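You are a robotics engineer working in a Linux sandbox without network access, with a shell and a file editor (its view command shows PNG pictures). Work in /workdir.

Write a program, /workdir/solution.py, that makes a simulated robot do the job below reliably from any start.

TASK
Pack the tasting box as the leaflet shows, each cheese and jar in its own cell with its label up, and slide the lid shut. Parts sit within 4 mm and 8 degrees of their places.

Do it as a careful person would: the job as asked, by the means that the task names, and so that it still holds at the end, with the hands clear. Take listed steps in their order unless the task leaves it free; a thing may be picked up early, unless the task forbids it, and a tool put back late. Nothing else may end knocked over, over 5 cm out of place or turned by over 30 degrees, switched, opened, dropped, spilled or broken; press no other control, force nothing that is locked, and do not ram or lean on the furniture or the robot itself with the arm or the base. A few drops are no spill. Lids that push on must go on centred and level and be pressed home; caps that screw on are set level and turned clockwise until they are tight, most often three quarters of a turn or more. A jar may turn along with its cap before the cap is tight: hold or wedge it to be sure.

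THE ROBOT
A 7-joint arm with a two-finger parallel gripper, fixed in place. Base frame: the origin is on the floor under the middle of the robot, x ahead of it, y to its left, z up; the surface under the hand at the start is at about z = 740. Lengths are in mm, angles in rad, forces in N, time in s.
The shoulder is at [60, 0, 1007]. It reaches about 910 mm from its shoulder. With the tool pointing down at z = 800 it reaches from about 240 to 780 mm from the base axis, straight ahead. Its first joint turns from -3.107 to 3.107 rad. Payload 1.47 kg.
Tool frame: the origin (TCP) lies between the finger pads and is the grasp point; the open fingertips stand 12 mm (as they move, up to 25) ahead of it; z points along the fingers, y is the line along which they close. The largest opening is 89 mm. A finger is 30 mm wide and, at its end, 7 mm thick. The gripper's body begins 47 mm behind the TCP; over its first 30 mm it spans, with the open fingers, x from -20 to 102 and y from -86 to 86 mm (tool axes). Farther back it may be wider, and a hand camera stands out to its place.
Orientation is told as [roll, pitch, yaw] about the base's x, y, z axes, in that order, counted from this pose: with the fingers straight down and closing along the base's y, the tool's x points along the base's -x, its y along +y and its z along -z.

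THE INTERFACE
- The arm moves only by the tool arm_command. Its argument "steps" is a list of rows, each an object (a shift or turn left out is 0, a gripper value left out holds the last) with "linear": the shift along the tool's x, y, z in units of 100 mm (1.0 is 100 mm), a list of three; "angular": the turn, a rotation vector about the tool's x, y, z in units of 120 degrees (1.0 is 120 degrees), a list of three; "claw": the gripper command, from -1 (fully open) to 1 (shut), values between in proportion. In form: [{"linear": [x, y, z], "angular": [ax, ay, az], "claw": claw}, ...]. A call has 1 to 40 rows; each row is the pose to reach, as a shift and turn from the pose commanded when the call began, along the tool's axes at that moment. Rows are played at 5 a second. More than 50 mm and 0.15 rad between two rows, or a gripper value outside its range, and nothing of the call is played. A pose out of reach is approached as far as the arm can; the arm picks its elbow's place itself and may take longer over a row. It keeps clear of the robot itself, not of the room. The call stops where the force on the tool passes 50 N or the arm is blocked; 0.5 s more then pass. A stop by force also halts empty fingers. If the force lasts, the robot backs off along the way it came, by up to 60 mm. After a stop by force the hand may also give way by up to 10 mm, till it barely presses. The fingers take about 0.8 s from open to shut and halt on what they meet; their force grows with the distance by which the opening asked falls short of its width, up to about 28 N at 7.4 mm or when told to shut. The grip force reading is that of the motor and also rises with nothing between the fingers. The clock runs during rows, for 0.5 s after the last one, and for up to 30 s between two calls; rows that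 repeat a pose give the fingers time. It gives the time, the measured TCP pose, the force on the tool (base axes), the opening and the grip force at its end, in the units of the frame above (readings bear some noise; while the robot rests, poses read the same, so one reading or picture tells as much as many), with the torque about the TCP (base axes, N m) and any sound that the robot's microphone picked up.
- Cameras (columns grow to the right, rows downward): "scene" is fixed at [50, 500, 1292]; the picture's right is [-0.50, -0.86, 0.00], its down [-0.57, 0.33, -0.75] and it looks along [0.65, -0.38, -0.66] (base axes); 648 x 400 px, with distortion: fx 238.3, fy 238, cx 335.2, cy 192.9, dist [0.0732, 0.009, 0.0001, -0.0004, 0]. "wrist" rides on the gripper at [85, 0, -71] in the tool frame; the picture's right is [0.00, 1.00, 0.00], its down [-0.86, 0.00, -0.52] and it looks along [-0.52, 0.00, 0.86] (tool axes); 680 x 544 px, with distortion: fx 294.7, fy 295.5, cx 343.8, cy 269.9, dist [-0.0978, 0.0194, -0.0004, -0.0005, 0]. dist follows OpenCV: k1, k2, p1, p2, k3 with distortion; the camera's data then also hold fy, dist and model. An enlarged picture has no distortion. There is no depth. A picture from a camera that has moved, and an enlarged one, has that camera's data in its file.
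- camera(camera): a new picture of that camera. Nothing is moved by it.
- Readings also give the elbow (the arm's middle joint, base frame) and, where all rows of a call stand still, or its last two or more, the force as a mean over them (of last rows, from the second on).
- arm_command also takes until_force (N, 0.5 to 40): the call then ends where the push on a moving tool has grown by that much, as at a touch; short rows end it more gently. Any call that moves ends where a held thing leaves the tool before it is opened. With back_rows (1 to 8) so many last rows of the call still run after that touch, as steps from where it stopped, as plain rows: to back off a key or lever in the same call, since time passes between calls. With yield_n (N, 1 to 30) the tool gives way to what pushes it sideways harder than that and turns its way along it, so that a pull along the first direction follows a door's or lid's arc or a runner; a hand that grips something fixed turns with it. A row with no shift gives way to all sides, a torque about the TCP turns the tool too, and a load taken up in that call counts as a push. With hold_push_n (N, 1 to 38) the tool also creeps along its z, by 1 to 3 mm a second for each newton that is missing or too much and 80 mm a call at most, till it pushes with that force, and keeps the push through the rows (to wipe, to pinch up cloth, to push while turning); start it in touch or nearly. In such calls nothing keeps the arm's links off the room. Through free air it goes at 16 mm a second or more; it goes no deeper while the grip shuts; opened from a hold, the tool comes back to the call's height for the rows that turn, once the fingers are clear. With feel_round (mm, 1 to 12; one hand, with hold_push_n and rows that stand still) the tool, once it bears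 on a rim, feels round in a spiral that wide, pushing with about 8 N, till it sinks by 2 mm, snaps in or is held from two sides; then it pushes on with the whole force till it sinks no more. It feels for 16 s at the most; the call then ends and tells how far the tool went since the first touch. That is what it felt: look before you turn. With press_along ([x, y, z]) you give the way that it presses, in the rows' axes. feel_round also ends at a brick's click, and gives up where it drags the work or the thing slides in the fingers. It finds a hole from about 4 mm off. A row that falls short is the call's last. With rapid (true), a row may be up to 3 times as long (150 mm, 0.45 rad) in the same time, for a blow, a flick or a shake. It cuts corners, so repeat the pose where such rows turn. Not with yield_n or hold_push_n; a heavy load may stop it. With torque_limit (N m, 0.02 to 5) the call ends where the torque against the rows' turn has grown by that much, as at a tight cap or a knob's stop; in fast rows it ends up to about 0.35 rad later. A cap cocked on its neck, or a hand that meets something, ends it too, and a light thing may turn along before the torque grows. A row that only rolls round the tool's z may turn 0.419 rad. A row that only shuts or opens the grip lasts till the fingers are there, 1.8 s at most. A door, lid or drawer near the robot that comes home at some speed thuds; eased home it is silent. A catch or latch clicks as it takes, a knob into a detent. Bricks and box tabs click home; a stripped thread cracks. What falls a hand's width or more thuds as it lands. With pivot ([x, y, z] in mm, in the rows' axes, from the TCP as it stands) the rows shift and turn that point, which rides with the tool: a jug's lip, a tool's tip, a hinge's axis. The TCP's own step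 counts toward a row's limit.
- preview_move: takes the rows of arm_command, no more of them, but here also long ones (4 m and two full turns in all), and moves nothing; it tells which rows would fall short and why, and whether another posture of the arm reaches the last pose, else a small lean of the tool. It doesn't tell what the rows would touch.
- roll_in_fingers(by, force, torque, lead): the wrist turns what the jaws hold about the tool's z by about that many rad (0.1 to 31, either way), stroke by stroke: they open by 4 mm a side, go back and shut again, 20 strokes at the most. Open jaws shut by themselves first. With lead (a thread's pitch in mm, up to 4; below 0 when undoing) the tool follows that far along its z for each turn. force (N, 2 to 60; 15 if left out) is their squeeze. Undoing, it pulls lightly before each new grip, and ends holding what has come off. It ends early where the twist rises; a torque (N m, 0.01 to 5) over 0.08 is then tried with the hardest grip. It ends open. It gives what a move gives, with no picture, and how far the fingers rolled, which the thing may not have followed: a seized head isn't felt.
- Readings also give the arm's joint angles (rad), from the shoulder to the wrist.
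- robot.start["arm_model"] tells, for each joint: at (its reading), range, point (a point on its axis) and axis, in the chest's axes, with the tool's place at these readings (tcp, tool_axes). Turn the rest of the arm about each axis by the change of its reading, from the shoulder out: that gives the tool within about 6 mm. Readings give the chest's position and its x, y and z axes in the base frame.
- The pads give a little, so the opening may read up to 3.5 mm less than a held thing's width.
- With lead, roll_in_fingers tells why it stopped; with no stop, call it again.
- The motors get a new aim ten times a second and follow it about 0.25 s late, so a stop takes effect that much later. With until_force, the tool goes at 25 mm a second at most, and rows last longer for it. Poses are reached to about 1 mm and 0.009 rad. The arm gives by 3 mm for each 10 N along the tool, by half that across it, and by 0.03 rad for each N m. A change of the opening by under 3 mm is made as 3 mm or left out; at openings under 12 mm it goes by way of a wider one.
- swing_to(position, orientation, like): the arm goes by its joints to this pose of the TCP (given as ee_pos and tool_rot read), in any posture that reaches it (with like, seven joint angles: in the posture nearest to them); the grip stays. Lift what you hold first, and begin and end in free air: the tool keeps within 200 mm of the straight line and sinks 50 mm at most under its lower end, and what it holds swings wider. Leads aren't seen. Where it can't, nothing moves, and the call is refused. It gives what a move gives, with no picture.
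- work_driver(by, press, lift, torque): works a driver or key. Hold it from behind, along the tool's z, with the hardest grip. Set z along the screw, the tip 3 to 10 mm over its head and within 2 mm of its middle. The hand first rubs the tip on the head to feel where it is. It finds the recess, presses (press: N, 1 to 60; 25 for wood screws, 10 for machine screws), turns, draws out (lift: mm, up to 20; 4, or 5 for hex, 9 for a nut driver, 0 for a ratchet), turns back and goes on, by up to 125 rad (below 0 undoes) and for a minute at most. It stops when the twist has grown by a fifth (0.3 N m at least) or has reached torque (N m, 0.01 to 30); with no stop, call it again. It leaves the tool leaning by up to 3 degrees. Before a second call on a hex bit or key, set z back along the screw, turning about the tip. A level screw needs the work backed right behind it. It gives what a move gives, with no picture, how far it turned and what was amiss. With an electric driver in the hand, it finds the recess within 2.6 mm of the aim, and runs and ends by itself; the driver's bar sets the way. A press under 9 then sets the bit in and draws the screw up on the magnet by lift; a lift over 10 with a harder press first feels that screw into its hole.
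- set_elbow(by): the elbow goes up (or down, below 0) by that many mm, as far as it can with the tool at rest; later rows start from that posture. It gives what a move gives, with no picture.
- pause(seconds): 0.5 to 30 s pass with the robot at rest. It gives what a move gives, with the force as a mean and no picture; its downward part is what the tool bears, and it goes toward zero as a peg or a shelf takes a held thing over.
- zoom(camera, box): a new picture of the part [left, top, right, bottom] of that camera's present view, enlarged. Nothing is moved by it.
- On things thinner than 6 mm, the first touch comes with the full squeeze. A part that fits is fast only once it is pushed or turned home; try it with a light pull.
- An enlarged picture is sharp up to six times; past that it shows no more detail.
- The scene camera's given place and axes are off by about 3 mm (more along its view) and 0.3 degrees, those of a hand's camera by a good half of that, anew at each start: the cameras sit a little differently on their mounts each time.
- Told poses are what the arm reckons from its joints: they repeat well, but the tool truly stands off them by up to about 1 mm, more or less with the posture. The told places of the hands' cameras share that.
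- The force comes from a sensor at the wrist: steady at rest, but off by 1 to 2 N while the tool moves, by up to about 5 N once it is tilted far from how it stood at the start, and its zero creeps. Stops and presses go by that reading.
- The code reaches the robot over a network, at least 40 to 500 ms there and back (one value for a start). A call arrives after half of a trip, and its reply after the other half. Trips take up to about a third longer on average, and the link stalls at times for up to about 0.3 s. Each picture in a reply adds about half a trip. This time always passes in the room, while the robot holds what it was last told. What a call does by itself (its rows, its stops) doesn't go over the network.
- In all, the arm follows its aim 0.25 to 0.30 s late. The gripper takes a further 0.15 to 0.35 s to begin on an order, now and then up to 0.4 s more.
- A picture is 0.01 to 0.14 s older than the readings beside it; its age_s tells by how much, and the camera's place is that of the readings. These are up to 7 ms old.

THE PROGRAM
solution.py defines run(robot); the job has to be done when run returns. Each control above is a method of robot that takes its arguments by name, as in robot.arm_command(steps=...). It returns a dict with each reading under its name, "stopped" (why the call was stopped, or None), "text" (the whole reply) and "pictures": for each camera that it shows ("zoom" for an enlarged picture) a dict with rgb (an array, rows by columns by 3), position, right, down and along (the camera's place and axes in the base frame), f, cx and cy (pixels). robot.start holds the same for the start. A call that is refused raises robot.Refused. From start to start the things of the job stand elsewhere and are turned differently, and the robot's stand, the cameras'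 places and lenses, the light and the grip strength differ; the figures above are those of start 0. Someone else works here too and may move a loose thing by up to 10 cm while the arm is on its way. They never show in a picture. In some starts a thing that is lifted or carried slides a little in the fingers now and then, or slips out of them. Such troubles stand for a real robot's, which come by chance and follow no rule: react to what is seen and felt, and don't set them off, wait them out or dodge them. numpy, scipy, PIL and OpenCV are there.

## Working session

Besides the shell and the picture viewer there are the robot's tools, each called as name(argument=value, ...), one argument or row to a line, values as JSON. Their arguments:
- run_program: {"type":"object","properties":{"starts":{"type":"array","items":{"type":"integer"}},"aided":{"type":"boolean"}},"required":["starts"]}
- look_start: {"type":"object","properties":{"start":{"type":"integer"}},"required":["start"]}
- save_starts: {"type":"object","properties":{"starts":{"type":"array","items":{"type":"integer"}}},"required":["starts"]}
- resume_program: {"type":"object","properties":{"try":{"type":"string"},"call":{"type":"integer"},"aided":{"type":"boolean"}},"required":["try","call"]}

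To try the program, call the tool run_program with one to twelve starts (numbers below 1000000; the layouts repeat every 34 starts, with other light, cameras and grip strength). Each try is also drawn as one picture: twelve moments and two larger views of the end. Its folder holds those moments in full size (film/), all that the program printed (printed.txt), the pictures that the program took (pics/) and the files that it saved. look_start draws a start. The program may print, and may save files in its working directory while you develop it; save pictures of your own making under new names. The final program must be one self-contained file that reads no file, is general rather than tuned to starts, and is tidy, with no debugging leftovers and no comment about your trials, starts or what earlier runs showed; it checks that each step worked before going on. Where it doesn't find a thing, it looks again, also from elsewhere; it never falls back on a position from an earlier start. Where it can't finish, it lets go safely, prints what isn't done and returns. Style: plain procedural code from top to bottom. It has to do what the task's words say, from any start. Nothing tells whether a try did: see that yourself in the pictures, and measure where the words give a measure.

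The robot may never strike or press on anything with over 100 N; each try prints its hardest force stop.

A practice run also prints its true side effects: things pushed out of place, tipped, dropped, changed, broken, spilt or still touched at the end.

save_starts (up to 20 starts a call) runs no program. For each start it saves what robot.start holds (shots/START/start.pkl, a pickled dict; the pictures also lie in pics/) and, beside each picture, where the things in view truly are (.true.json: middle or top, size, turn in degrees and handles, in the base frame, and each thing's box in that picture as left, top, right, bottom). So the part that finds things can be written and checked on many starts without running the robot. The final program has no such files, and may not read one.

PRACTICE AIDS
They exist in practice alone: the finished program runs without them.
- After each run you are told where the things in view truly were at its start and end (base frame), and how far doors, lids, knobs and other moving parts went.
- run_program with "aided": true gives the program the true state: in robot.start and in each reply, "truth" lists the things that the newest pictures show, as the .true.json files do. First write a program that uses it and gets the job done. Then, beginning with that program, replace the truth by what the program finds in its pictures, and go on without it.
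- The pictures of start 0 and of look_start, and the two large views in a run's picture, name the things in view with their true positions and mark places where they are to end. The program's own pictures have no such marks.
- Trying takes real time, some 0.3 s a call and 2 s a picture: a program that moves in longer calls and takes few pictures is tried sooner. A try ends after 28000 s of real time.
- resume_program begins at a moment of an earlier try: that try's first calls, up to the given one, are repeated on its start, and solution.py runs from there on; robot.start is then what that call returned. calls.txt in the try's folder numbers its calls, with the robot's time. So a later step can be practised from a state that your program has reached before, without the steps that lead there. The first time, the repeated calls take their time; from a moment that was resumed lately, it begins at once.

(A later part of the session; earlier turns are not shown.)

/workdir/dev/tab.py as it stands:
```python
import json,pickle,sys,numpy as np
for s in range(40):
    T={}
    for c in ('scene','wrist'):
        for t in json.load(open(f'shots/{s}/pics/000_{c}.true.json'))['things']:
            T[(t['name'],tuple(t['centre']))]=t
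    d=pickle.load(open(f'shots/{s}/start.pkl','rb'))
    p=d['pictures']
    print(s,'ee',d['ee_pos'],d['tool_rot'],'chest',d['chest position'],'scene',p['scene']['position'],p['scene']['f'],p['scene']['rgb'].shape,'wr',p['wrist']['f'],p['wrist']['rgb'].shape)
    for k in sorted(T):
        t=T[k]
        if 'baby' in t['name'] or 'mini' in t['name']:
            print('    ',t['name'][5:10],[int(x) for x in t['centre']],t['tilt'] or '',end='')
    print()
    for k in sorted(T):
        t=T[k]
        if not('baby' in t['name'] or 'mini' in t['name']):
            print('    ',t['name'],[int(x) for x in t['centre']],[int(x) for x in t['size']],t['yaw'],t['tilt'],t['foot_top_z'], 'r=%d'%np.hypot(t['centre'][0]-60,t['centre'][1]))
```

```bash
cd /workdir; python3 dev/tab.py | sed -n '148,400p' | grep -v chill; python3 - <<'E'
from PIL import Image
for k in range(0,36,12):
    W=Image.new('RGB',(648*3,400*4))
    for i in range(12):
        W.paste(Image.open(f'shots/{k+i}/pics/000_scene.png'),(648*(i%3),400*(i//3)))
    W.save(f'dev/scenes{k}.png')
E
```

```text
21 ee [462.1, 265.8, 1039.3] [0.0, 0.0, 0.0] chest [-0.1, -0.0, 1006.9] scene [  50.  650. 1292.] 317.5 (400, 648, 3) wr 294.7 (544, 680, 3)
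     cross divider [581, 458, 761] [4, 122, 30] -99.0 0 [746.0, 776.0] r=693
     cross divider [591, 517, 761] [4, 122, 30] -99.0 0 [746.0, 776.0] r=741
     divider block [586, 488, 748] [120, 100, 16] -99.0 0 [740.0, 756.0] r=717
     leaflet [810, 225, 873] [420, 193, 265] -83.0 0 [740.0, 1005.0] r=783
     lid rest [491, -14, 747] [122, 90, 14] -106.0 0 [740.0, 754.0] r=431
     open tasting box [560, 252, 773] [200, 140, 66] -167.0 0 [740.0, 806.0] r=559
     sliding box lid [566, -19, 761] [191, 130, 19] -79.0 6 [740.0, 781.0] r=506
22 ee [446.1, -123.0, 1023.1] [0.0, -0.002, 0.0] chest [-0.1, -0.0, 1006.9] scene [  50.  500. 1292.] 232.9 (400, 648, 3) wr 294.7 (544, 680, 3)
     cross divider [603, 294, 761] [4, 122, 30] -96.0 0 [746.0, 776.0] r=617
     cross divider [609, 354, 761] [4, 122, 30] -96.0 0 [746.0, 776.0] r=653
     lid rest [406, -180, 747] [122, 90, 14] -93.0 0 [740.0, 754.0] r=390
     open tasting box [544, 112, 773] [200, 140, 66] 177.0 0 [740.0, 806.0] r=496
     sliding box lid [434, -127, 763] [191, 130, 19] -179.0 0 [754.0, 773.0] r=394
23 ee [533.0, -29.5, 1019.4] [0.002, 0.0, -0.002] chest [-0.1, 0.1, 1007.1] scene [ 220.  500. 1452.] 253.5 (400, 648, 3) wr 294.7 (544, 680, 3)
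     cross divider [525, 313, 761] [4, 122, 30] -105.0 0 [746.0, 776.0] r=560
     cross divider [540, 371, 761] [4, 122, 30] -105.0 0 [746.0, 776.0] r=606
     leaflet [732, 156, 873] [420, 193, 265] -96.0 0 [740.0, 1005.0] r=689
     lid rest [347, -193, 747] [122, 90, 14] -70.0 0 [740.0, 754.0] r=345
     open tasting box [496, 40, 773] [200, 140, 66] -74.0 0 [740.0, 806.0] r=437
     sliding box lid [282, -123, 761] [191, 130, 19] 103.0 6 [740.0, 781.0] r=253
24 ee [169.2, 340.9, 1069.5] [-0.002, 0.0, 0.0] chest [-0.0, -0.2, 1006.9] scene [ 220.  650. 1292.] 236.6 (400, 648, 3) wr 294.7 (544, 680, 3)
     cross divider [545, 319, 761] [4, 122, 30] -110.0 0 [746.0, 776.0] r=580
     cross divider [565, 375, 761] [4, 122, 30] -110.0 0 [746.0, 776.0] r=629
     open tasting box [546, 108, 773] [200, 140, 66] -1.0 0 [740.0, 806.0] r=497
     sliding box lid [346, -27, 765] [191, 130, 19] 96.0 8 [740.0, 789.0] r=287
25 ee [382.1, 87.3, 1097.9] [0.0, 0.0, 0.0] chest [0.0, -0.1, 1007.0] scene [  50.  500. 1452.] 222.3 (400, 648, 3) wr 294.7 (544, 680, 3)
     cross divider [536, 454, 761] [4, 122, 30] -63.0 0 [746.0, 776.0] r=657
     cross divider [563, 400, 761] [4, 122, 30] -63.0 0 [746.0, 776.0] r=642
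     lid rest [387, -21, 747] [122, 90, 14] -101.0 0 [740.0, 754.0] r=327
     open tasting box [551, 162, 773] [200, 140, 66] 92.0 0 [740.0, 806.0] r=517
     sliding box lid [374, -135, 759] [191, 130, 19] 117.0 5 [739.0, 778.0] r=341
26 ee [453.9, -91.1, 1038.9] [0.0, 0.0, 0.0] chest [0.0, 0.2, 1007.0] scene [ 400.  500. 1452.] 248.0 (400, 648, 3) wr 294.7 (544, 680, 3)
     cross divider [660, 270, 761] [4, 122, 30] -90.0 0 [746.0, 776.0] r=657
     cross divider [660, 330, 761] [4, 122, 30] -90.0 0 [746.0, 776.0] r=684
     lid rest [522, -255, 747] [122, 90, 14] -121.0 0 [740.0, 754.0] r=527
     open tasting box [490, 23, 773] [200, 140, 66] 161.0 0 [740.0, 806.0] r=430
     sliding box lid [484, -334, 761] [191, 130, 19] -131.0 6 [740.0, 782.0] r=539
27 ee [133.0, 475.5, 1092.7] [0.002, 0.002, -0.002] chest [-0.1, -0.1, 1006.9] scene [ 400.  500. 1452.] 262.2 (400, 648, 3) wr 294.7 (544, 680, 3)
     cross divider [612, 341, 761] [4, 122, 30] -76.0 0 [746.0, 776.0] r=648
     cross divider [627, 283, 761] [4, 122, 30] -76.0 0 [746.0, 776.0] r=633
     open tasting box [449, 89, 773] [200, 140, 66] 101.0 0 [740.0, 806.0] r=399
     sliding box lid [420, -128, 757] [191, 130, 19] 177.0 5 [739.0, 775.0] r=382
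28 ee [32.3, 511.3, 1018.3] [0.0, 0.0, 0.0] chest [-0.0, -0.0, 1006.9] scene [ 400.   650.  1452.1] 252.0 (400, 648, 3) wr 294.7 (544, 680, 3)
     cross divider [549, 490, 761] [4, 122, 30] -86.0 0 [746.0, 776.0] r=692
     cross divider [554, 430, 761] [4, 122, 30] -86.0 0 [746.0, 776.0] r=654
     open tasting box [503, 207, 773] [200, 140, 66] -117.0 0 [740.0, 806.0] r=488
     sliding box lid [465, -122, 763] [191, 130, 19] 91.0 0 [754.0, 773.0] r=422
29 ee [151.3, 397.0, 1007.4] [0.0, 0.0, 0.0] chest [-0.1, -0.0, 1007.0] scene [ 220.  500. 1292.] 214.7 (400, 648, 3) wr 294.7 (544, 680, 3)
     cross divider [524, 363, 761] [4, 122, 30] -97.0 0 [746.0, 776.0] r=589
     cross divider [531, 422, 761] [4, 122, 30] -97.0 0 [746.0, 776.0] r=632
     open tasting box [470, 145, 773] [200, 140, 66] -79.0 0 [740.0, 806.0] r=434
     sliding box lid [422, -107, 758] [191, 130, 19] -16.0 8 [740.0, 777.0] r=377
30 ee [445.7, 25.1, 1099.7] [0.0, -0.002, 0.0] chest [-0.2, -0.1, 1006.9] scene [ 400. -500. 1452.] 219.0 (400, 648, 3) wr 294.7 (544, 680, 3)
     cross divider [567, 259, 761] [4, 122, 30] -117.0 0 [746.0, 776.0] r=569
     cross divider [594, 313, 761] [4, 122, 30] -117.0 0 [746.0, 776.0] r=618
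     leaflet [758, -36, 873] [420, 193, 265] -92.0 0 [740.0, 1005.0] r=698
     lid rest [397, -141, 747] [122, 90, 14] -105.0 0 [740.0, 754.0] r=365
     open tasting box [476, 75, 773] [200, 140, 66] -101.0 0 [740.0, 806.0] r=422
     sliding box lid [440, -171, 763] [191, 130, 19] 33.0 7 [740.0, 786.0] r=416
31 ee [457.9, 65.7, 1003.0] [0.005, 0.002, -0.006] chest [-0.0, 0.1, 1007.1] scene [  50.  650. 1292.] 252.5 (400, 648, 3) wr 294.7 (544, 680, 3)
     cross divider [380, 450, 761] [4, 122, 30] -62.0 0 [746.0, 776.0] r=552
     cross divider [408, 397, 761] [4, 122, 30] -62.0 0 [746.0, 776.0] r=527
     divider block [394, 423, 748] [120, 100, 16] -62.0 0 [740.0, 756.0] r=538
     leaflet [694, 209, 873] [420, 193, 265] -92.0 0 [740.0, 1005.0] r=667
     lid rest [435, -64, 747] [122, 90, 14] -55.0 0 [740.0, 754.0] r=380
     open tasting box [388, 212, 773] [200, 140, 66] -4.0 0 [740.0, 806.0] r=390
     sliding box lid [466, 15, 761] [191, 130, 19] -95.0 6 [739.0, 782.0] r=406
32 ee [349.6, 303.2, 1101.1] [0.002, -0.002, 0.0] chest [0.2, -0.1, 1007.0] scene [ 220.  650. 1452.] 277.0 (400, 648, 3) wr 294.7 (544, 680, 3)
     cross divider [525, 546, 761] [4, 122, 30] -58.0 0 [746.0, 776.0] r=717
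     cross divider [556, 495, 761] [4, 122, 30] -58.0 0 [746.0, 776.0] r=700
     open tasting box [477, 253, 773] [200, 140, 66] -95.0 0 [740.0, 806.0] r=487
     sliding box lid [481, -9, 760] [191, 130, 19] -2.0 6 [740.0, 780.0] r=421
33 ee [421.4, 13.7, 1037.1] [0.0, -0.002, 0.0] chest [-0.1, -0.1, 1007.0] scene [ 220.  500. 1452.] 240.2 (400, 648, 3) wr 294.7 (544, 680, 3)
     cross divider [571, 447, 761] [4, 122, 30] -98.0 0 [746.0, 776.0] r=678
     cross divider [579, 506, 761] [4, 122, 30] -98.0 0 [746.0, 776.0] r=724
     lid rest [439, -141, 747] [122, 90, 14] -61.0 0 [740.0, 754.0] r=404
     open tasting box [483, 256, 773] [200, 140, 66] -90.0 0 [740.0, 806.0] r=494
     sliding box lid [434, -51, 763] [191, 130, 19] -33.0 12 [740.0, 785.0] r=377
34 ee [415.0, 204.5, 1055.9] [0.0, 0.0, 0.0] chest [-0.0, -0.1, 1007.0] scene [ 400.  650. 1452.] 275.1 (400, 648, 3) wr 294.7 (544, 680, 3)
     cross divider [480, 264, 761] [4, 122, 30] -101.0 0 [746.0, 776.0] r=496
     cross divider [491, 323, 761] [4, 122, 30] -101.0 0 [746.0, 776.0] r=538
     divider block [485, 293, 748] [120, 100, 16] -101.0 0 [740.0, 756.0] r=516
     leaflet [745, 131, 873] [420, 193, 265] -87.0 0 [740.0, 1005.0] r=697
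     open tasting box [465, 102, 773] [200, 140, 66] -167.0 0 [740.0, 806.0] r=417
     sliding box lid [455, -87, 749] [191, 130, 19] 172.0 0 [740.0, 759.0] r=404
35 ee [454.6, -87.3, 1017.9] [0.0, -0.002, -0.002] chest [-0.1, -0.1, 1007.2] scene [ 220.  500. 1452.] 214.0 (400, 648, 3) wr 294.7 (544, 680, 3)
     cross divider [539, 428, 761] [4, 122, 30] -65.0 0 [746.0, 776.0] r=642
     cross divider [564, 373, 761] [4, 122, 30] -65.0 0 [746.0, 776.0] r=627
     open tasting box [700, 237, 773] [200, 140, 66] 159.0 0 [740.0, 806.0] r=682
     sliding box lid [930, 31, 758] [191, 130, 19] -143.0 4 [739.0, 776.0] r=870
36 ee [314.5, 321.9, 1019.5] [0.0, 0.0, 0.002] chest [0.1, 0.2, 1006.9] scene [ 400. -650. 1292.] 245.9 (400, 648, 3) wr 294.7 (544, 680, 3)
     cross divider [635, 473, 761] [4, 122, 30] -89.0 0 [746.0, 776.0] r=744
     cross divider [636, 413, 761] [4, 122, 30] -89.0 0 [746.0, 776.0] r=708
     divider block [636, 443, 748] [120, 100, 16] -89.0 0 [740.0, 756.0] r=726
     open tasting box [661, 157, 773] [200, 140, 66] 69.0 0 [740.0, 806.0] r=621
     sliding box lid [625, -217, 760] [191, 130, 19] -130.0 6 [740.0, 780.0] r=605
37 ee [397.2, 356.4, 1066.7] [-0.002, 0.0, 0.002] chest [-0.0, 0.0, 1007.0] scene [  50.   650.  1452.1] 304.1 (400, 648, 3) wr 294.7 (544, 680, 3)
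     cross divider [520, 437, 761] [4, 122, 30] -112.0 0 [746.0, 776.0] r=634
     cross divider [543, 492, 761] [4, 122, 30] -112.0 0 [746.0, 776.0] r=689
     divider block [531, 465, 748] [120, 100, 16] -112.0 0 [740.0, 756.0] r=661
     open tasting box [602, 134, 773] [200, 140, 66] -97.0 0 [740.0, 806.0] r=558
     sliding box lid [421, -29, 761] [191, 130, 19] 90.0 8 [740.0, 782.0] r=362
38 ee [452.9, 94.4, 1008.9] [0.001, 0.0, 0.003] chest [-0.0, -0.0, 1007.0] scene [ 220.  650. 1452.] 254.9 (400, 648, 3) wr 294.7 (544, 680, 3)
     cross divider [544, 366, 761] [4, 122, 30] -38.0 0 [746.0, 776.0] r=606
     cross divider [592, 330, 761] [4, 122, 30] -38.0 0 [746.0, 776.0] r=626
     divider block [568, 348, 748] [120, 100, 16] -38.0 0 [740.0, 756.0] r=615
     open tasting box [612, 118, 773] [200, 140, 66] -105.0 0 [740.0, 806.0] r=564
     sliding box lid [804, -64, 760] [191, 130, 19] 13.0 6 [740.0, 780.0] r=746
39 ee [479.9, 69.7, 1020.4] [0.002, 0.001, -0.004] chest [0.1, 0.0, 1007.0] scene [  50.  500. 1452.] 291.9 (400, 648, 3) wr 294.7 (544, 680, 3)
     cross divider [557, 389, 761] [4, 122, 30] -93.0 0 [746.0, 776.0] r=631
     cross divider [560, 449, 761] [4, 122, 30] -93.0 0 [746.0, 776.0] r=672
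     leaflet [772, 158, 873] [420, 193, 265] -86.0 0 [740.0, 1005.0] r=729
     lid rest [323, -112, 747] [122, 90, 14] -80.0 0 [740.0, 754.0] r=285
     open tasting box [462, 195, 773] [200, 140, 66] 178.0 0 [740.0, 806.0] r=446
     sliding box lid [388, -84, 761] [191, 130, 19] -124.0 6 [739.0, 783.0] r=338
```

View /workdir/dev/scenes0.png

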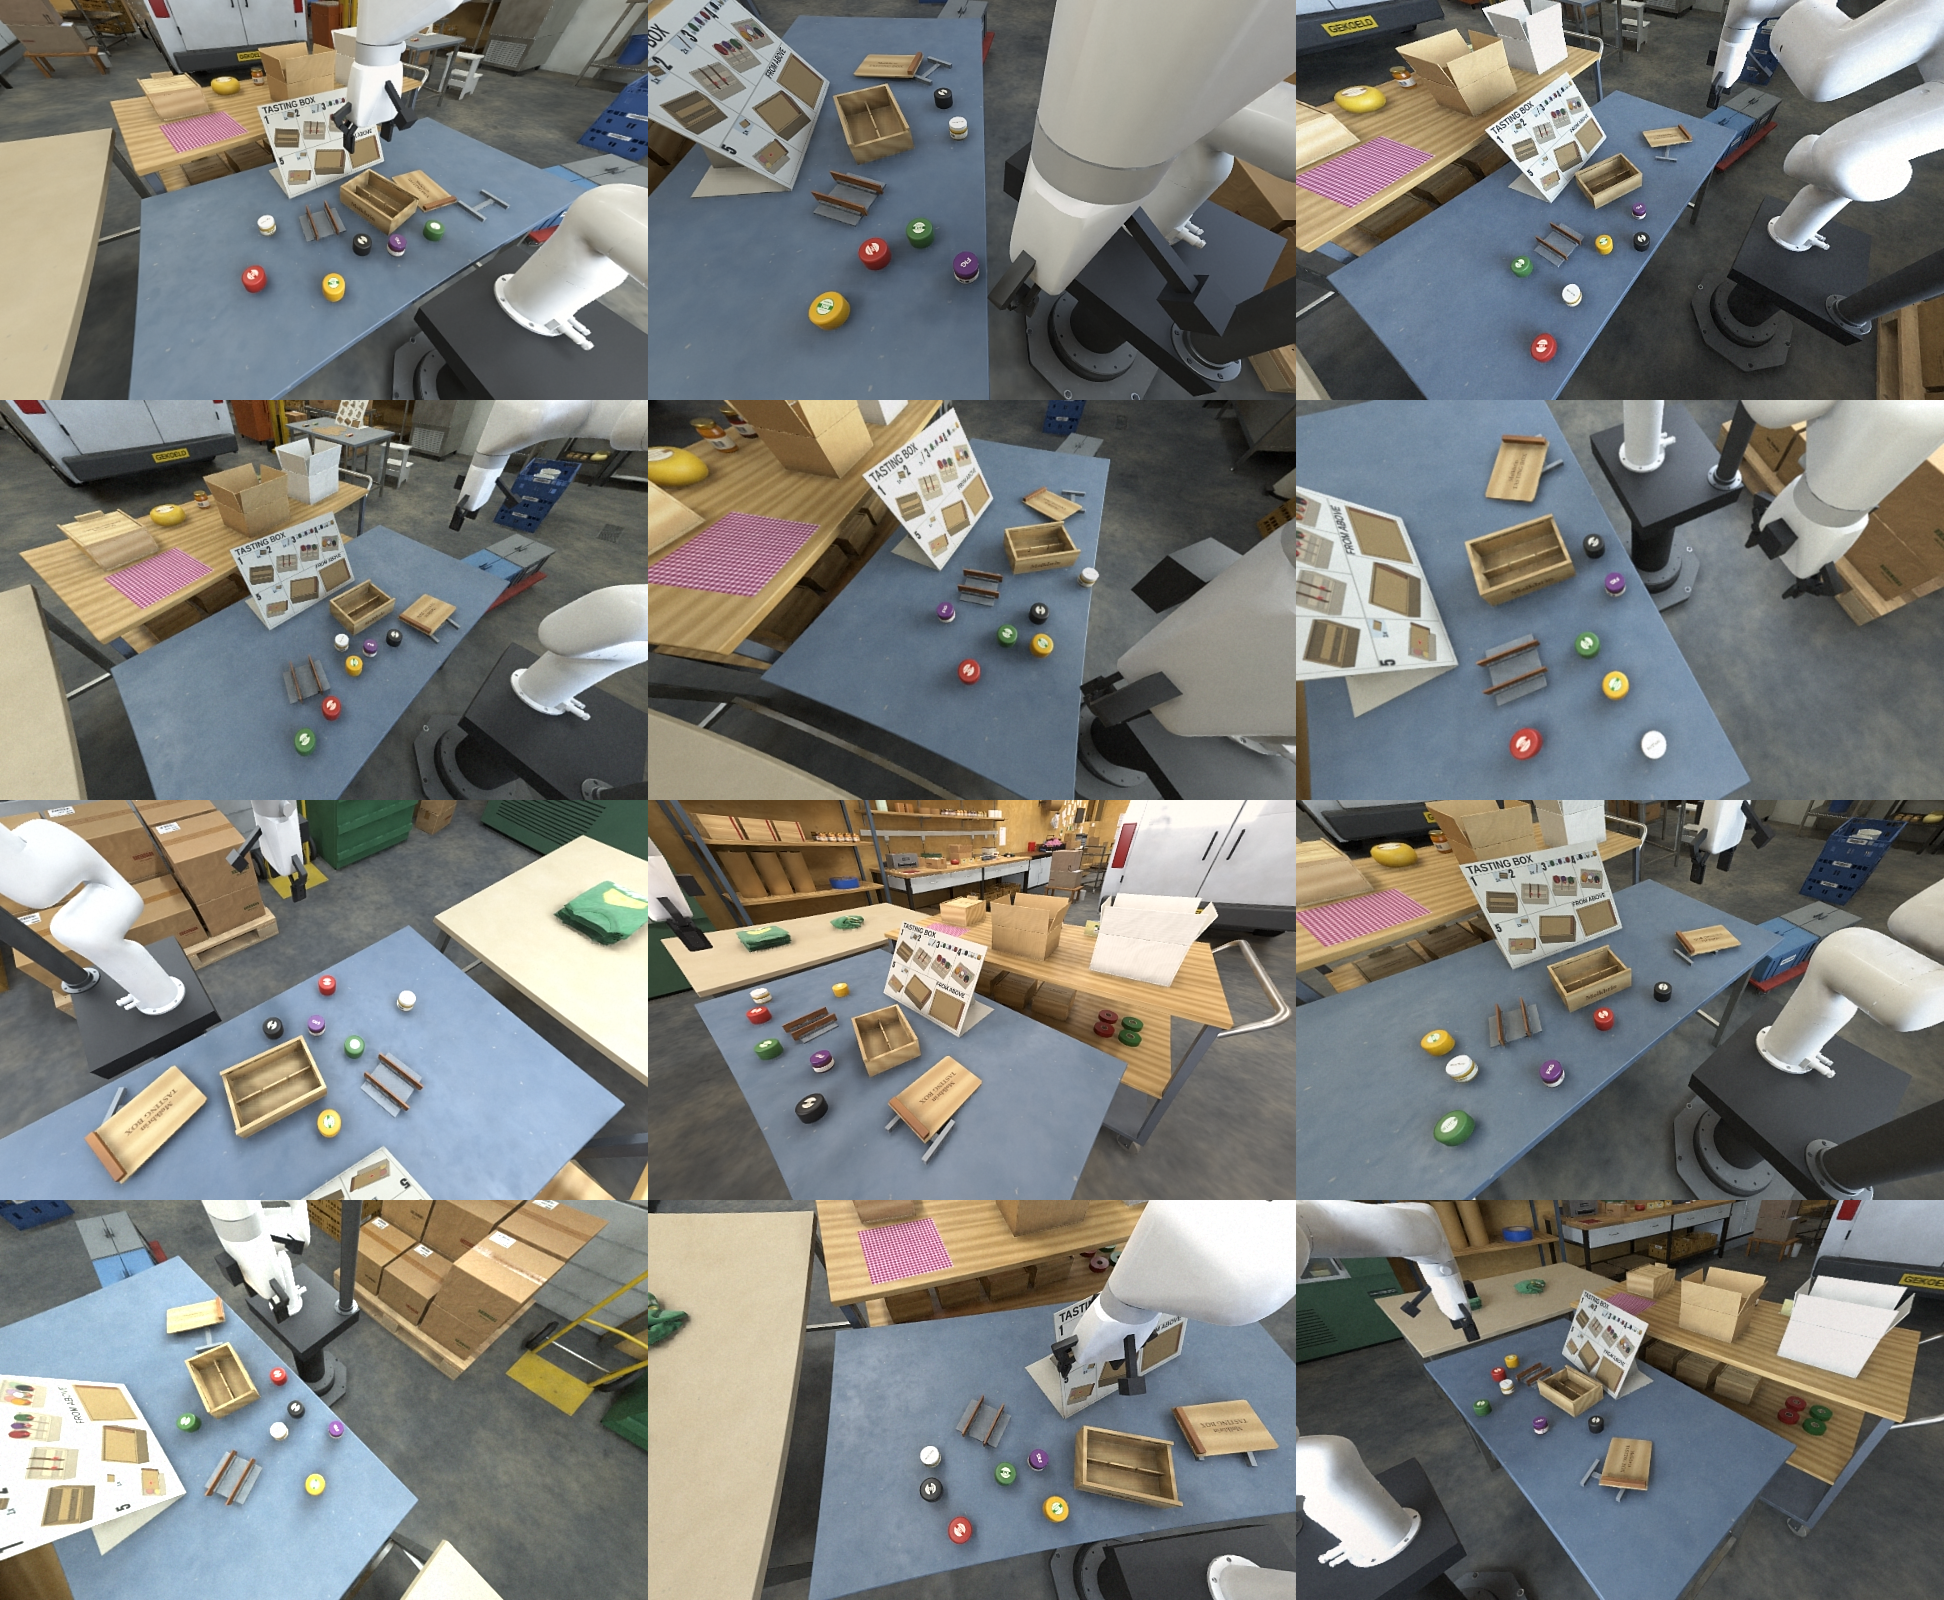

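```bash
cd /workdir; cat > dev/lib0.py <<'E'
import numpy as np, cv2, pickle
from scipy.spatial.transform import Rotation as Rot
R0=np.diag([-1.,1,-1])
def rot_of(r): return Rot.from_euler('xyz',r).as_matrix()@R0
def rpy(R): return Rot.from_matrix(R@R0).as_euler('xyz').tolist()
def Rz(a): return Rot.from_euler('z',a).as_matrix()
CAM=np.array([85.,0,-71])
def look_pose(target,dist,az,elev):
    # camera looks along azimuth az, elev below horizon
    d=np.array([np.cos(az)*np.cos(elev),np.sin(az)*np.cos(elev),-np.sin(elev)])
    pitch=-(np.pi/2-np.radians(31.1)-elev)
    R=rot_of([0,pitch,az])
    c=np.array(target)-d*dist
    return c-R@CAM,R
def proj(p,X):
    X=np.atleast_2d(X)-p['position']
    x=X@p['right']/(X@p['along']); y=X@p['down']/(X@p['along'])
    k1,k2,p1,p2,k3=p.get('dist',[0]*5)
    r2=x*x+y*y; g=1+k1*r2+k2*r2*r2+k3*r2**3
    return np.stack([p['f']*(x*g+2*p1*x*y+p2*(r2+2*x*x))+p['cx'],p.get('fy',p['f'])*(y*g+p1*(r2+2*y*y)+2*p2*x*y)+p['cy']],1)
E
cat dev/lib0.py > solution.py; cat >> solution.py <<'E'
def run(robot):
    print(robot.start.keys()); T={t['name']:t for t in robot.start['truth']} if isinstance(robot.start['truth'],list) else robot.start['truth']
    print(robot.start['truth'])
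    b=[256,86,385,199]
    r=robot.zoom(camera='scene',box=b); print({k:(v if k!='rgb' else v.shape) for k,v in r['pictures']['zoom'].items()})
    def go(p,R):
        try:
            r=robot.swing_to(position=list(map(float,p)),orientation=rpy(R)); print(r['text'])
        except robot.Refused as e: print('refused',e)
    go(*look_pose([745,131,873],300,0.05,0.6))
    r=robot.camera(camera='wrist'); print(r['text'])
    r=robot.zoom(camera='wrist',box=[100,100,340,290]);print({k:(v if k!='rgb' else v.shape) for k,v in r['pictures']['zoom'].items()})
    r=robot.zoom(camera='wrist',box=[340,100,580,290])
    r=robot.zoom(camera='wrist',box=[100,250,340,440])
    r=robot.zoom(camera='wrist',box=[340,250,580,440])
    go(*look_pose([465,102,773],260,0.2,1.3))
    r=robot.camera(camera='wrist')
    r=robot.zoom(camera='wrist',box=[200,120,490,420])
    go(*look_pose([485,293,760],220,0.9,1.1))
    r=robot.camera(camera='wrist')
    r=robot.zoom(camera='wrist',box=[220,160,460,380])
    go(*look_pose([455,-87,750],260,-0.3,1.1))
    r=robot.camera(camera='wrist')
    r=robot.zoom(camera='wrist',box=[200,120,490,420])
    go(*look_pose([380,102,790],200,np.radians(13),0.9))
    r=robot.camera(camera='wrist')
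    r=robot.zoom(camera='wrist',box=[200,120,490,420])
E
```

```text
(no output)
```

run_program(
  starts=[0],
  aided=true,
)

```text
start 0: the program ran to its end; ended at 14 s after 19 calls; force stops 0; side effects: none; picture: runs/004_start0/film.png
truly, at the start (base frame, mm): open tasting box middle [465.0, 102.0, 773.0], turned -167.0 degrees; cross divider middle [491.0, 323.0, 761.0], turned -101.0 degrees; cross divider middle [480.0, 264.0, 761.0], turned -101.0 degrees; baby chilli cheese middle [400.0, 516.0, 760.0], turned 21.0 degrees; mini fig jam jar middle [303.0, 162.0, 762.0], turned -14.0 degrees; baby nettle cheese middle [293.0, 36.0, 760.0], turned 125.0 degrees; baby young cheese middle [288.0, 364.0, 760.0], turned -113.0 degrees; mini mustard jar middle [543.0, 440.0, 762.0], turned -76.0 degrees; baby old cheese middle [352.0, 240.0, 760.0], turned -173.0 degrees; sliding box lid middle [455.0, -87.0, 749.0], turned 172.0 degrees; divider block middle [485.0, 293.0, 748.0], turned -101.0 degrees; leaflet middle [745.0, 131.0, 873.0], turned -87.0 degrees
truly, at the end (base frame, mm): open tasting box middle [465.0, 102.0, 773.0], turned -167.0 degrees; cross divider middle [491.0, 323.0, 761.0], turned -101.0 degrees; cross divider middle [480.0, 264.0, 761.0], turned -101.0 degrees; baby chilli cheese middle [400.0, 516.0, 760.0], turned 21.0 degrees; mini fig jam jar middle [303.0, 162.0, 762.0], turned -14.0 degrees; baby nettle cheese middle [293.0, 36.0, 760.0], turned 125.0 degrees; baby young cheese middle [288.0, 364.0, 760.0], turned -113.0 degrees; mini mustard jar middle [543.0, 440.0, 762.0], turned -76.0 degrees; baby old cheese middle [352.0, 240.0, 760.0], turned -173.0 degrees; sliding box lid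 middle [455.0, -87.0, 749.0], turned 172.0 degrees; divider block middle [485.0, 293.0, 748.0], turned -101.0 degrees; lid rest middle [300.0, -190.0, 747.0], turned -90.0 degrees; leaflet middle [745.0, 131.0, 873.0], turned -87.0 degrees
193.0, 265.0], 'yaw': -87.0, 'tilt': 0, 'foot_top_z': [740.0, 1005.0]}]
{'position': array([  50.,  500., 1292.]), 'right': array([-0.5038, -0.8638,  0.    ]), 'down': array([-0.5691,  0.3319, -0.7523]), 'along': array([ 0.6499, -0.379 , -0.6588]), 'f': 849.3, 'cx': 375.4, 'cy': 375.9, 'age_s': 0.024, 'rgb': (398, 648, 3)}
clock: 1.9
ee_pos: [604.2, 123.6, 1012.8]
tool_rot: [0.0, -0.421, 0.049]
wrist_force: [-0.5, 0.0, -0.1]
wrist_torque: [0.01, -0.09, 0.0]
gripper_width: 88.7
finger_force: 0.0
joint angles: [0.728, -0.007, -0.482, 2.065, -0.133, 0.674, -2.859]
elbow: [108.9, 10.9, 1300.1]
chest position: [0.1, -0.2, 1007.2]
chest axes: [[1.0, -0.0001, 0.0], [0.0001, 1.0, 0.0], [0.0, 0.0, 1.0]]
taken
{'position': array([ 498.1,  119.1, 1042.9]), 'right': array([-4.750e-02,  9.989e-01, -8.000e-04]), 'down': array([0.5674, 0.0276, 0.823 ]), 'along': array([ 0.8221,  0.0387, -0.5681]), 'f': 760.0, 'cx': 689.7, 'cy': 484.5, 'age_s': 0.03, 'rgb': (545, 680, 3)}
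clock: 6.2
ee_pos: [458.3, 101.1, 932.3]
tool_rot: [0.002, 0.274, 0.199]
wrist_force: [0.0, 0.1, 0.0]
wrist_torque: [-0.01, -0.01, 0.0]
gripper_width: 88.7
finger_force: 0.1
joint angles: [2.039, -0.752, -1.504, 1.998, -0.625, 1.532, -2.552]
elbow: [196.1, -152.9, 1222.9]
chest position: [0.1, -0.2, 1007.2]
chest axes: [[1.0, 0.0, 0.0], [0.0, 1.0, 0.0], [0.0, 0.0, 1.0]]
clock: 8.4
ee_pos: [472.1, 277.9, 878.8]
tool_rot: [-0.002, 0.072, 0.902]
wrist_force: [-0.2, 0.4, -0.1]
wrist_torque: [-0.05, 0.0, 0.01]
gripper_width: 88.7
finger_force: 0.1
joint angles: [2.581, -0.862, -1.693, 1.929, -0.895, 1.321, -2.834]
elbow: [280.0, -75.9, 1192.9]
chest position: [0.1, -0.1, 1007.2]
chest axes: [[1.0, 0.0001, 0.0], [-0.0001, 1.0, -0.0001], [0.0, 0.0001, 1.0]]
clock: 11.6
ee_pos: [418.5, -75.9, 905.1]
tool_rot: [-0.002, 0.07, -0.302]
wrist_force: [-0.3, 0.2, 0.0]
wrist_torque: [-0.03, -0.03, 0.01]
gripper_width: 88.7
finger_force: 0.0
joint angles: [1.154, -0.724, -1.222, 2.393, -0.7, 1.22, -2.473]
elbow: [32.0, -185.0, 1238.1]
chest position: [-0.0, -0.2, 1007.2]
chest axes: [[1.0, -0.0001, 0.0], [0.0001, 1.0, 0.0], [0.0, 0.0001, 1.0]]
clock: 13.6
ee_pos: [349.9, 95.6, 887.2]
tool_rot: [0.0, -0.128, 0.229]
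wrist_force: [0.1, -0.2, 0.1]
wrist_torque: [0.01, 0.01, 0.0]
gripper_width: 88.7
finger_force: 0.1
joint angles: [1.145, -0.805, -0.834, 2.786, -0.744, 0.967, -2.477]
elbow: [18.2, -186.2, 1236.0]
chest position: [0.1, -0.2, 1007.2]
chest axes: [[1.0, 0.0001, 0.0], [-0.0001, 1.0, 0.0001], [0.0, -0.0001, 1.0]]
```

```bash
cd /workdir; ls -R runs/004_start0; head -c 1500 runs/004_start0/printed.txt; cat runs/004_start0/calls.txt
```

```text
runs/004_start0:
calls.txt
film
film.png
pics
printed.txt
solution.py

runs/004_start0/film:
00_0s.png
01_0s.png
02_6s.png
03_6s.png
04_6s.png
05_6s.png
06_12s.png
07_12s.png
08_12s.png
09_12s.png
10_14s.png
11_14s.png

runs/004_start0/pics:
000_scene.json
000_scene.png
000_wrist.json
000_wrist.png
001_zoom.json
001_zoom.png
003_wrist.json
003_wrist.png
004_zoom.json
004_zoom.png
005_zoom.json
005_zoom.png
006_zoom.json
006_zoom.png
007_zoom.json
007_zoom.png
010_wrist.json
010_wrist.png
011_zoom.json
011_zoom.png
013_wrist.json
013_wrist.png
014_zoom.json
014_zoom.png
017_wrist.json
017_wrist.png
018_zoom.json
018_zoom.png
020_wrist.json
020_wrist.png
021_zoom.json
021_zoom.png
dict_keys(['stopped', 'text', 'clock', 'ee_pos', 'tool_rot', 'wrist_force', 'wrist_torque', 'gripper_width', 'finger_force', 'joint angles', 'elbow', 'chest position', 'chest axes', 'truth', 'pictures', 'arm_model'])
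[{'name': 'open tasting box', 'centre': [465.0, 102.0, 773.0], 'size': [200.0, 140.0, 66.0], 'yaw': -167.0, 'tilt': 0, 'foot_top_z': [740.0, 806.0]}, {'name': 'cross divider', 'centre': [491.0, 323.0, 761.0], 'size': [4.0, 122.0, 30.0], 'yaw': -101.0, 'tilt': 0, 'foot_top_z': [746.0, 776.0]}, {'name': 'cross divider', 'centre': [480.0, 264.0, 761.0], 'size': [4.0, 122.0, 30.0], 'yaw': -101.0, 'tilt': 0, 'foot_top_z': [746.0, 776.0]}, {'name': 'baby chilli cheese', 'centre': [400.0, 516.0, 760.0], 'size': [51.0, 51.0, 40.0], 'yaw': 21.0, 'tilt': 0, 'foot_top_z': [740.0, 780.0]}, {'name': 'mini fig jam jar', 'centre': [303.0, 162.0, 762.0], 'size': [45.0, 45.0, 44.0], 'yaw': -14.0, 'tilt': 0, 'foot_top_z': [740.0, 784.0]}, {'name': 'baby nettle cheese', 'centre': [293.0, 36.0, 760.0], 'size': [51.0, 51.0, 40.0], 'yaw': 125.0, 'tilt': 0, 'foot_top_z': [740.0, 780.0]}, {'name': 'baby young cheese', 'centre': [288.0, 364.0, 760.0], 'size': [51.0, 51.0, 40.0], 'yaw': -113.0, 'tilt': 0, 'foot_top_z': [740.0, 780.0]}, {'name': 'mini mustard jar', 'centre': [543.0, 440.0, 762.0], 'size': [45.0, 45.0, 44.0], 'yaw': -76.0, 'tilt': 0, 'foot_top_z': [740.0, 784.0]}, {'name': 'baby old cheese', 'centre': [352.0, 240.0, 760.0], 'size': [51.0, 51.0, 40.0], 'yaw': -173.0, 'tilt':1 0.2 s zoom
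2 1.9 s swing_to
3 2.2 s camera
4 2.5 s zoom
5 2.8 s zoom
6 3.1 s zoom
7 3.5 s zoom
8 6.2 s swing_to
9 6.4 s camera
10 6.7 s zoom
11 8.4 s swing_to
12 8.6 s camera
13 8.9 s zoom
14 11.6 s swing_to
15 11.8 s camera
16 12.1 s zoom
17 13.6 s swing_to
18 13.8 s camera
19 14.2 s zoom
```

View /workdir/runs/004_start0/film.png

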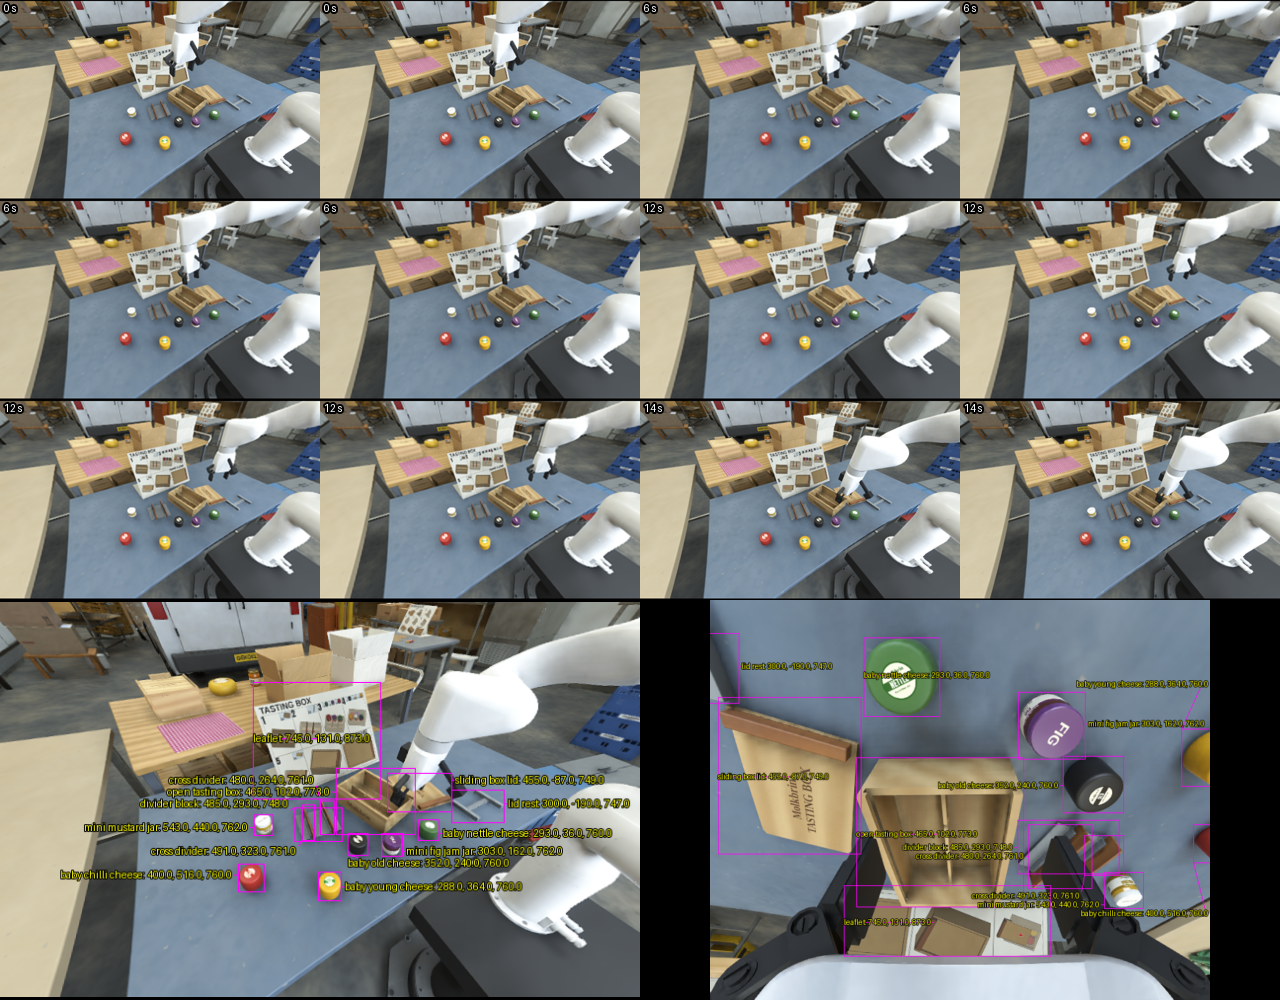

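```bash
cd /workdir; cat > dev/mont.py <<'E'
import sys
from PIL import Image, ImageDraw
out,cols,sc=sys.argv[1],int(sys.argv[2]),float(sys.argv[3]); fs=sys.argv[4:]
ims=[Image.open(f).convert('RGB') for f in fs]
w=int(max(i.width for i in ims)*sc);h=int(max(i.height for i in ims)*sc)
W=Image.new('RGB',(w*cols,h*((len(ims)+cols-1)//cols)))
for k,i in enumerate(ims):
    i=i.resize((int(i.width*sc),int(i.height*sc)),Image.LANCZOS)
    ImageDraw.Draw(i).text((3,3),'/'.join(fs[k].split('/')[-3:])[-40:],fill=(255,255,0))
    W.paste(i,(w*(k%cols),h*(k//cols)))
W.save(out)
E
cd runs/004_start0/pics; python3 ../../../dev/mont.py /workdir/dev/m.png 3 1 001_zoom.png 004_zoom.png 005_zoom.png 003_wrist.png 006_zoom.png 007_zoom.png;  python3 ../../../dev/mont.py /workdir/dev/m2.png 2 1 011_zoom.png 014_zoom.png 018_zoom.png 021_zoom.png
```

```text
(no output)
```

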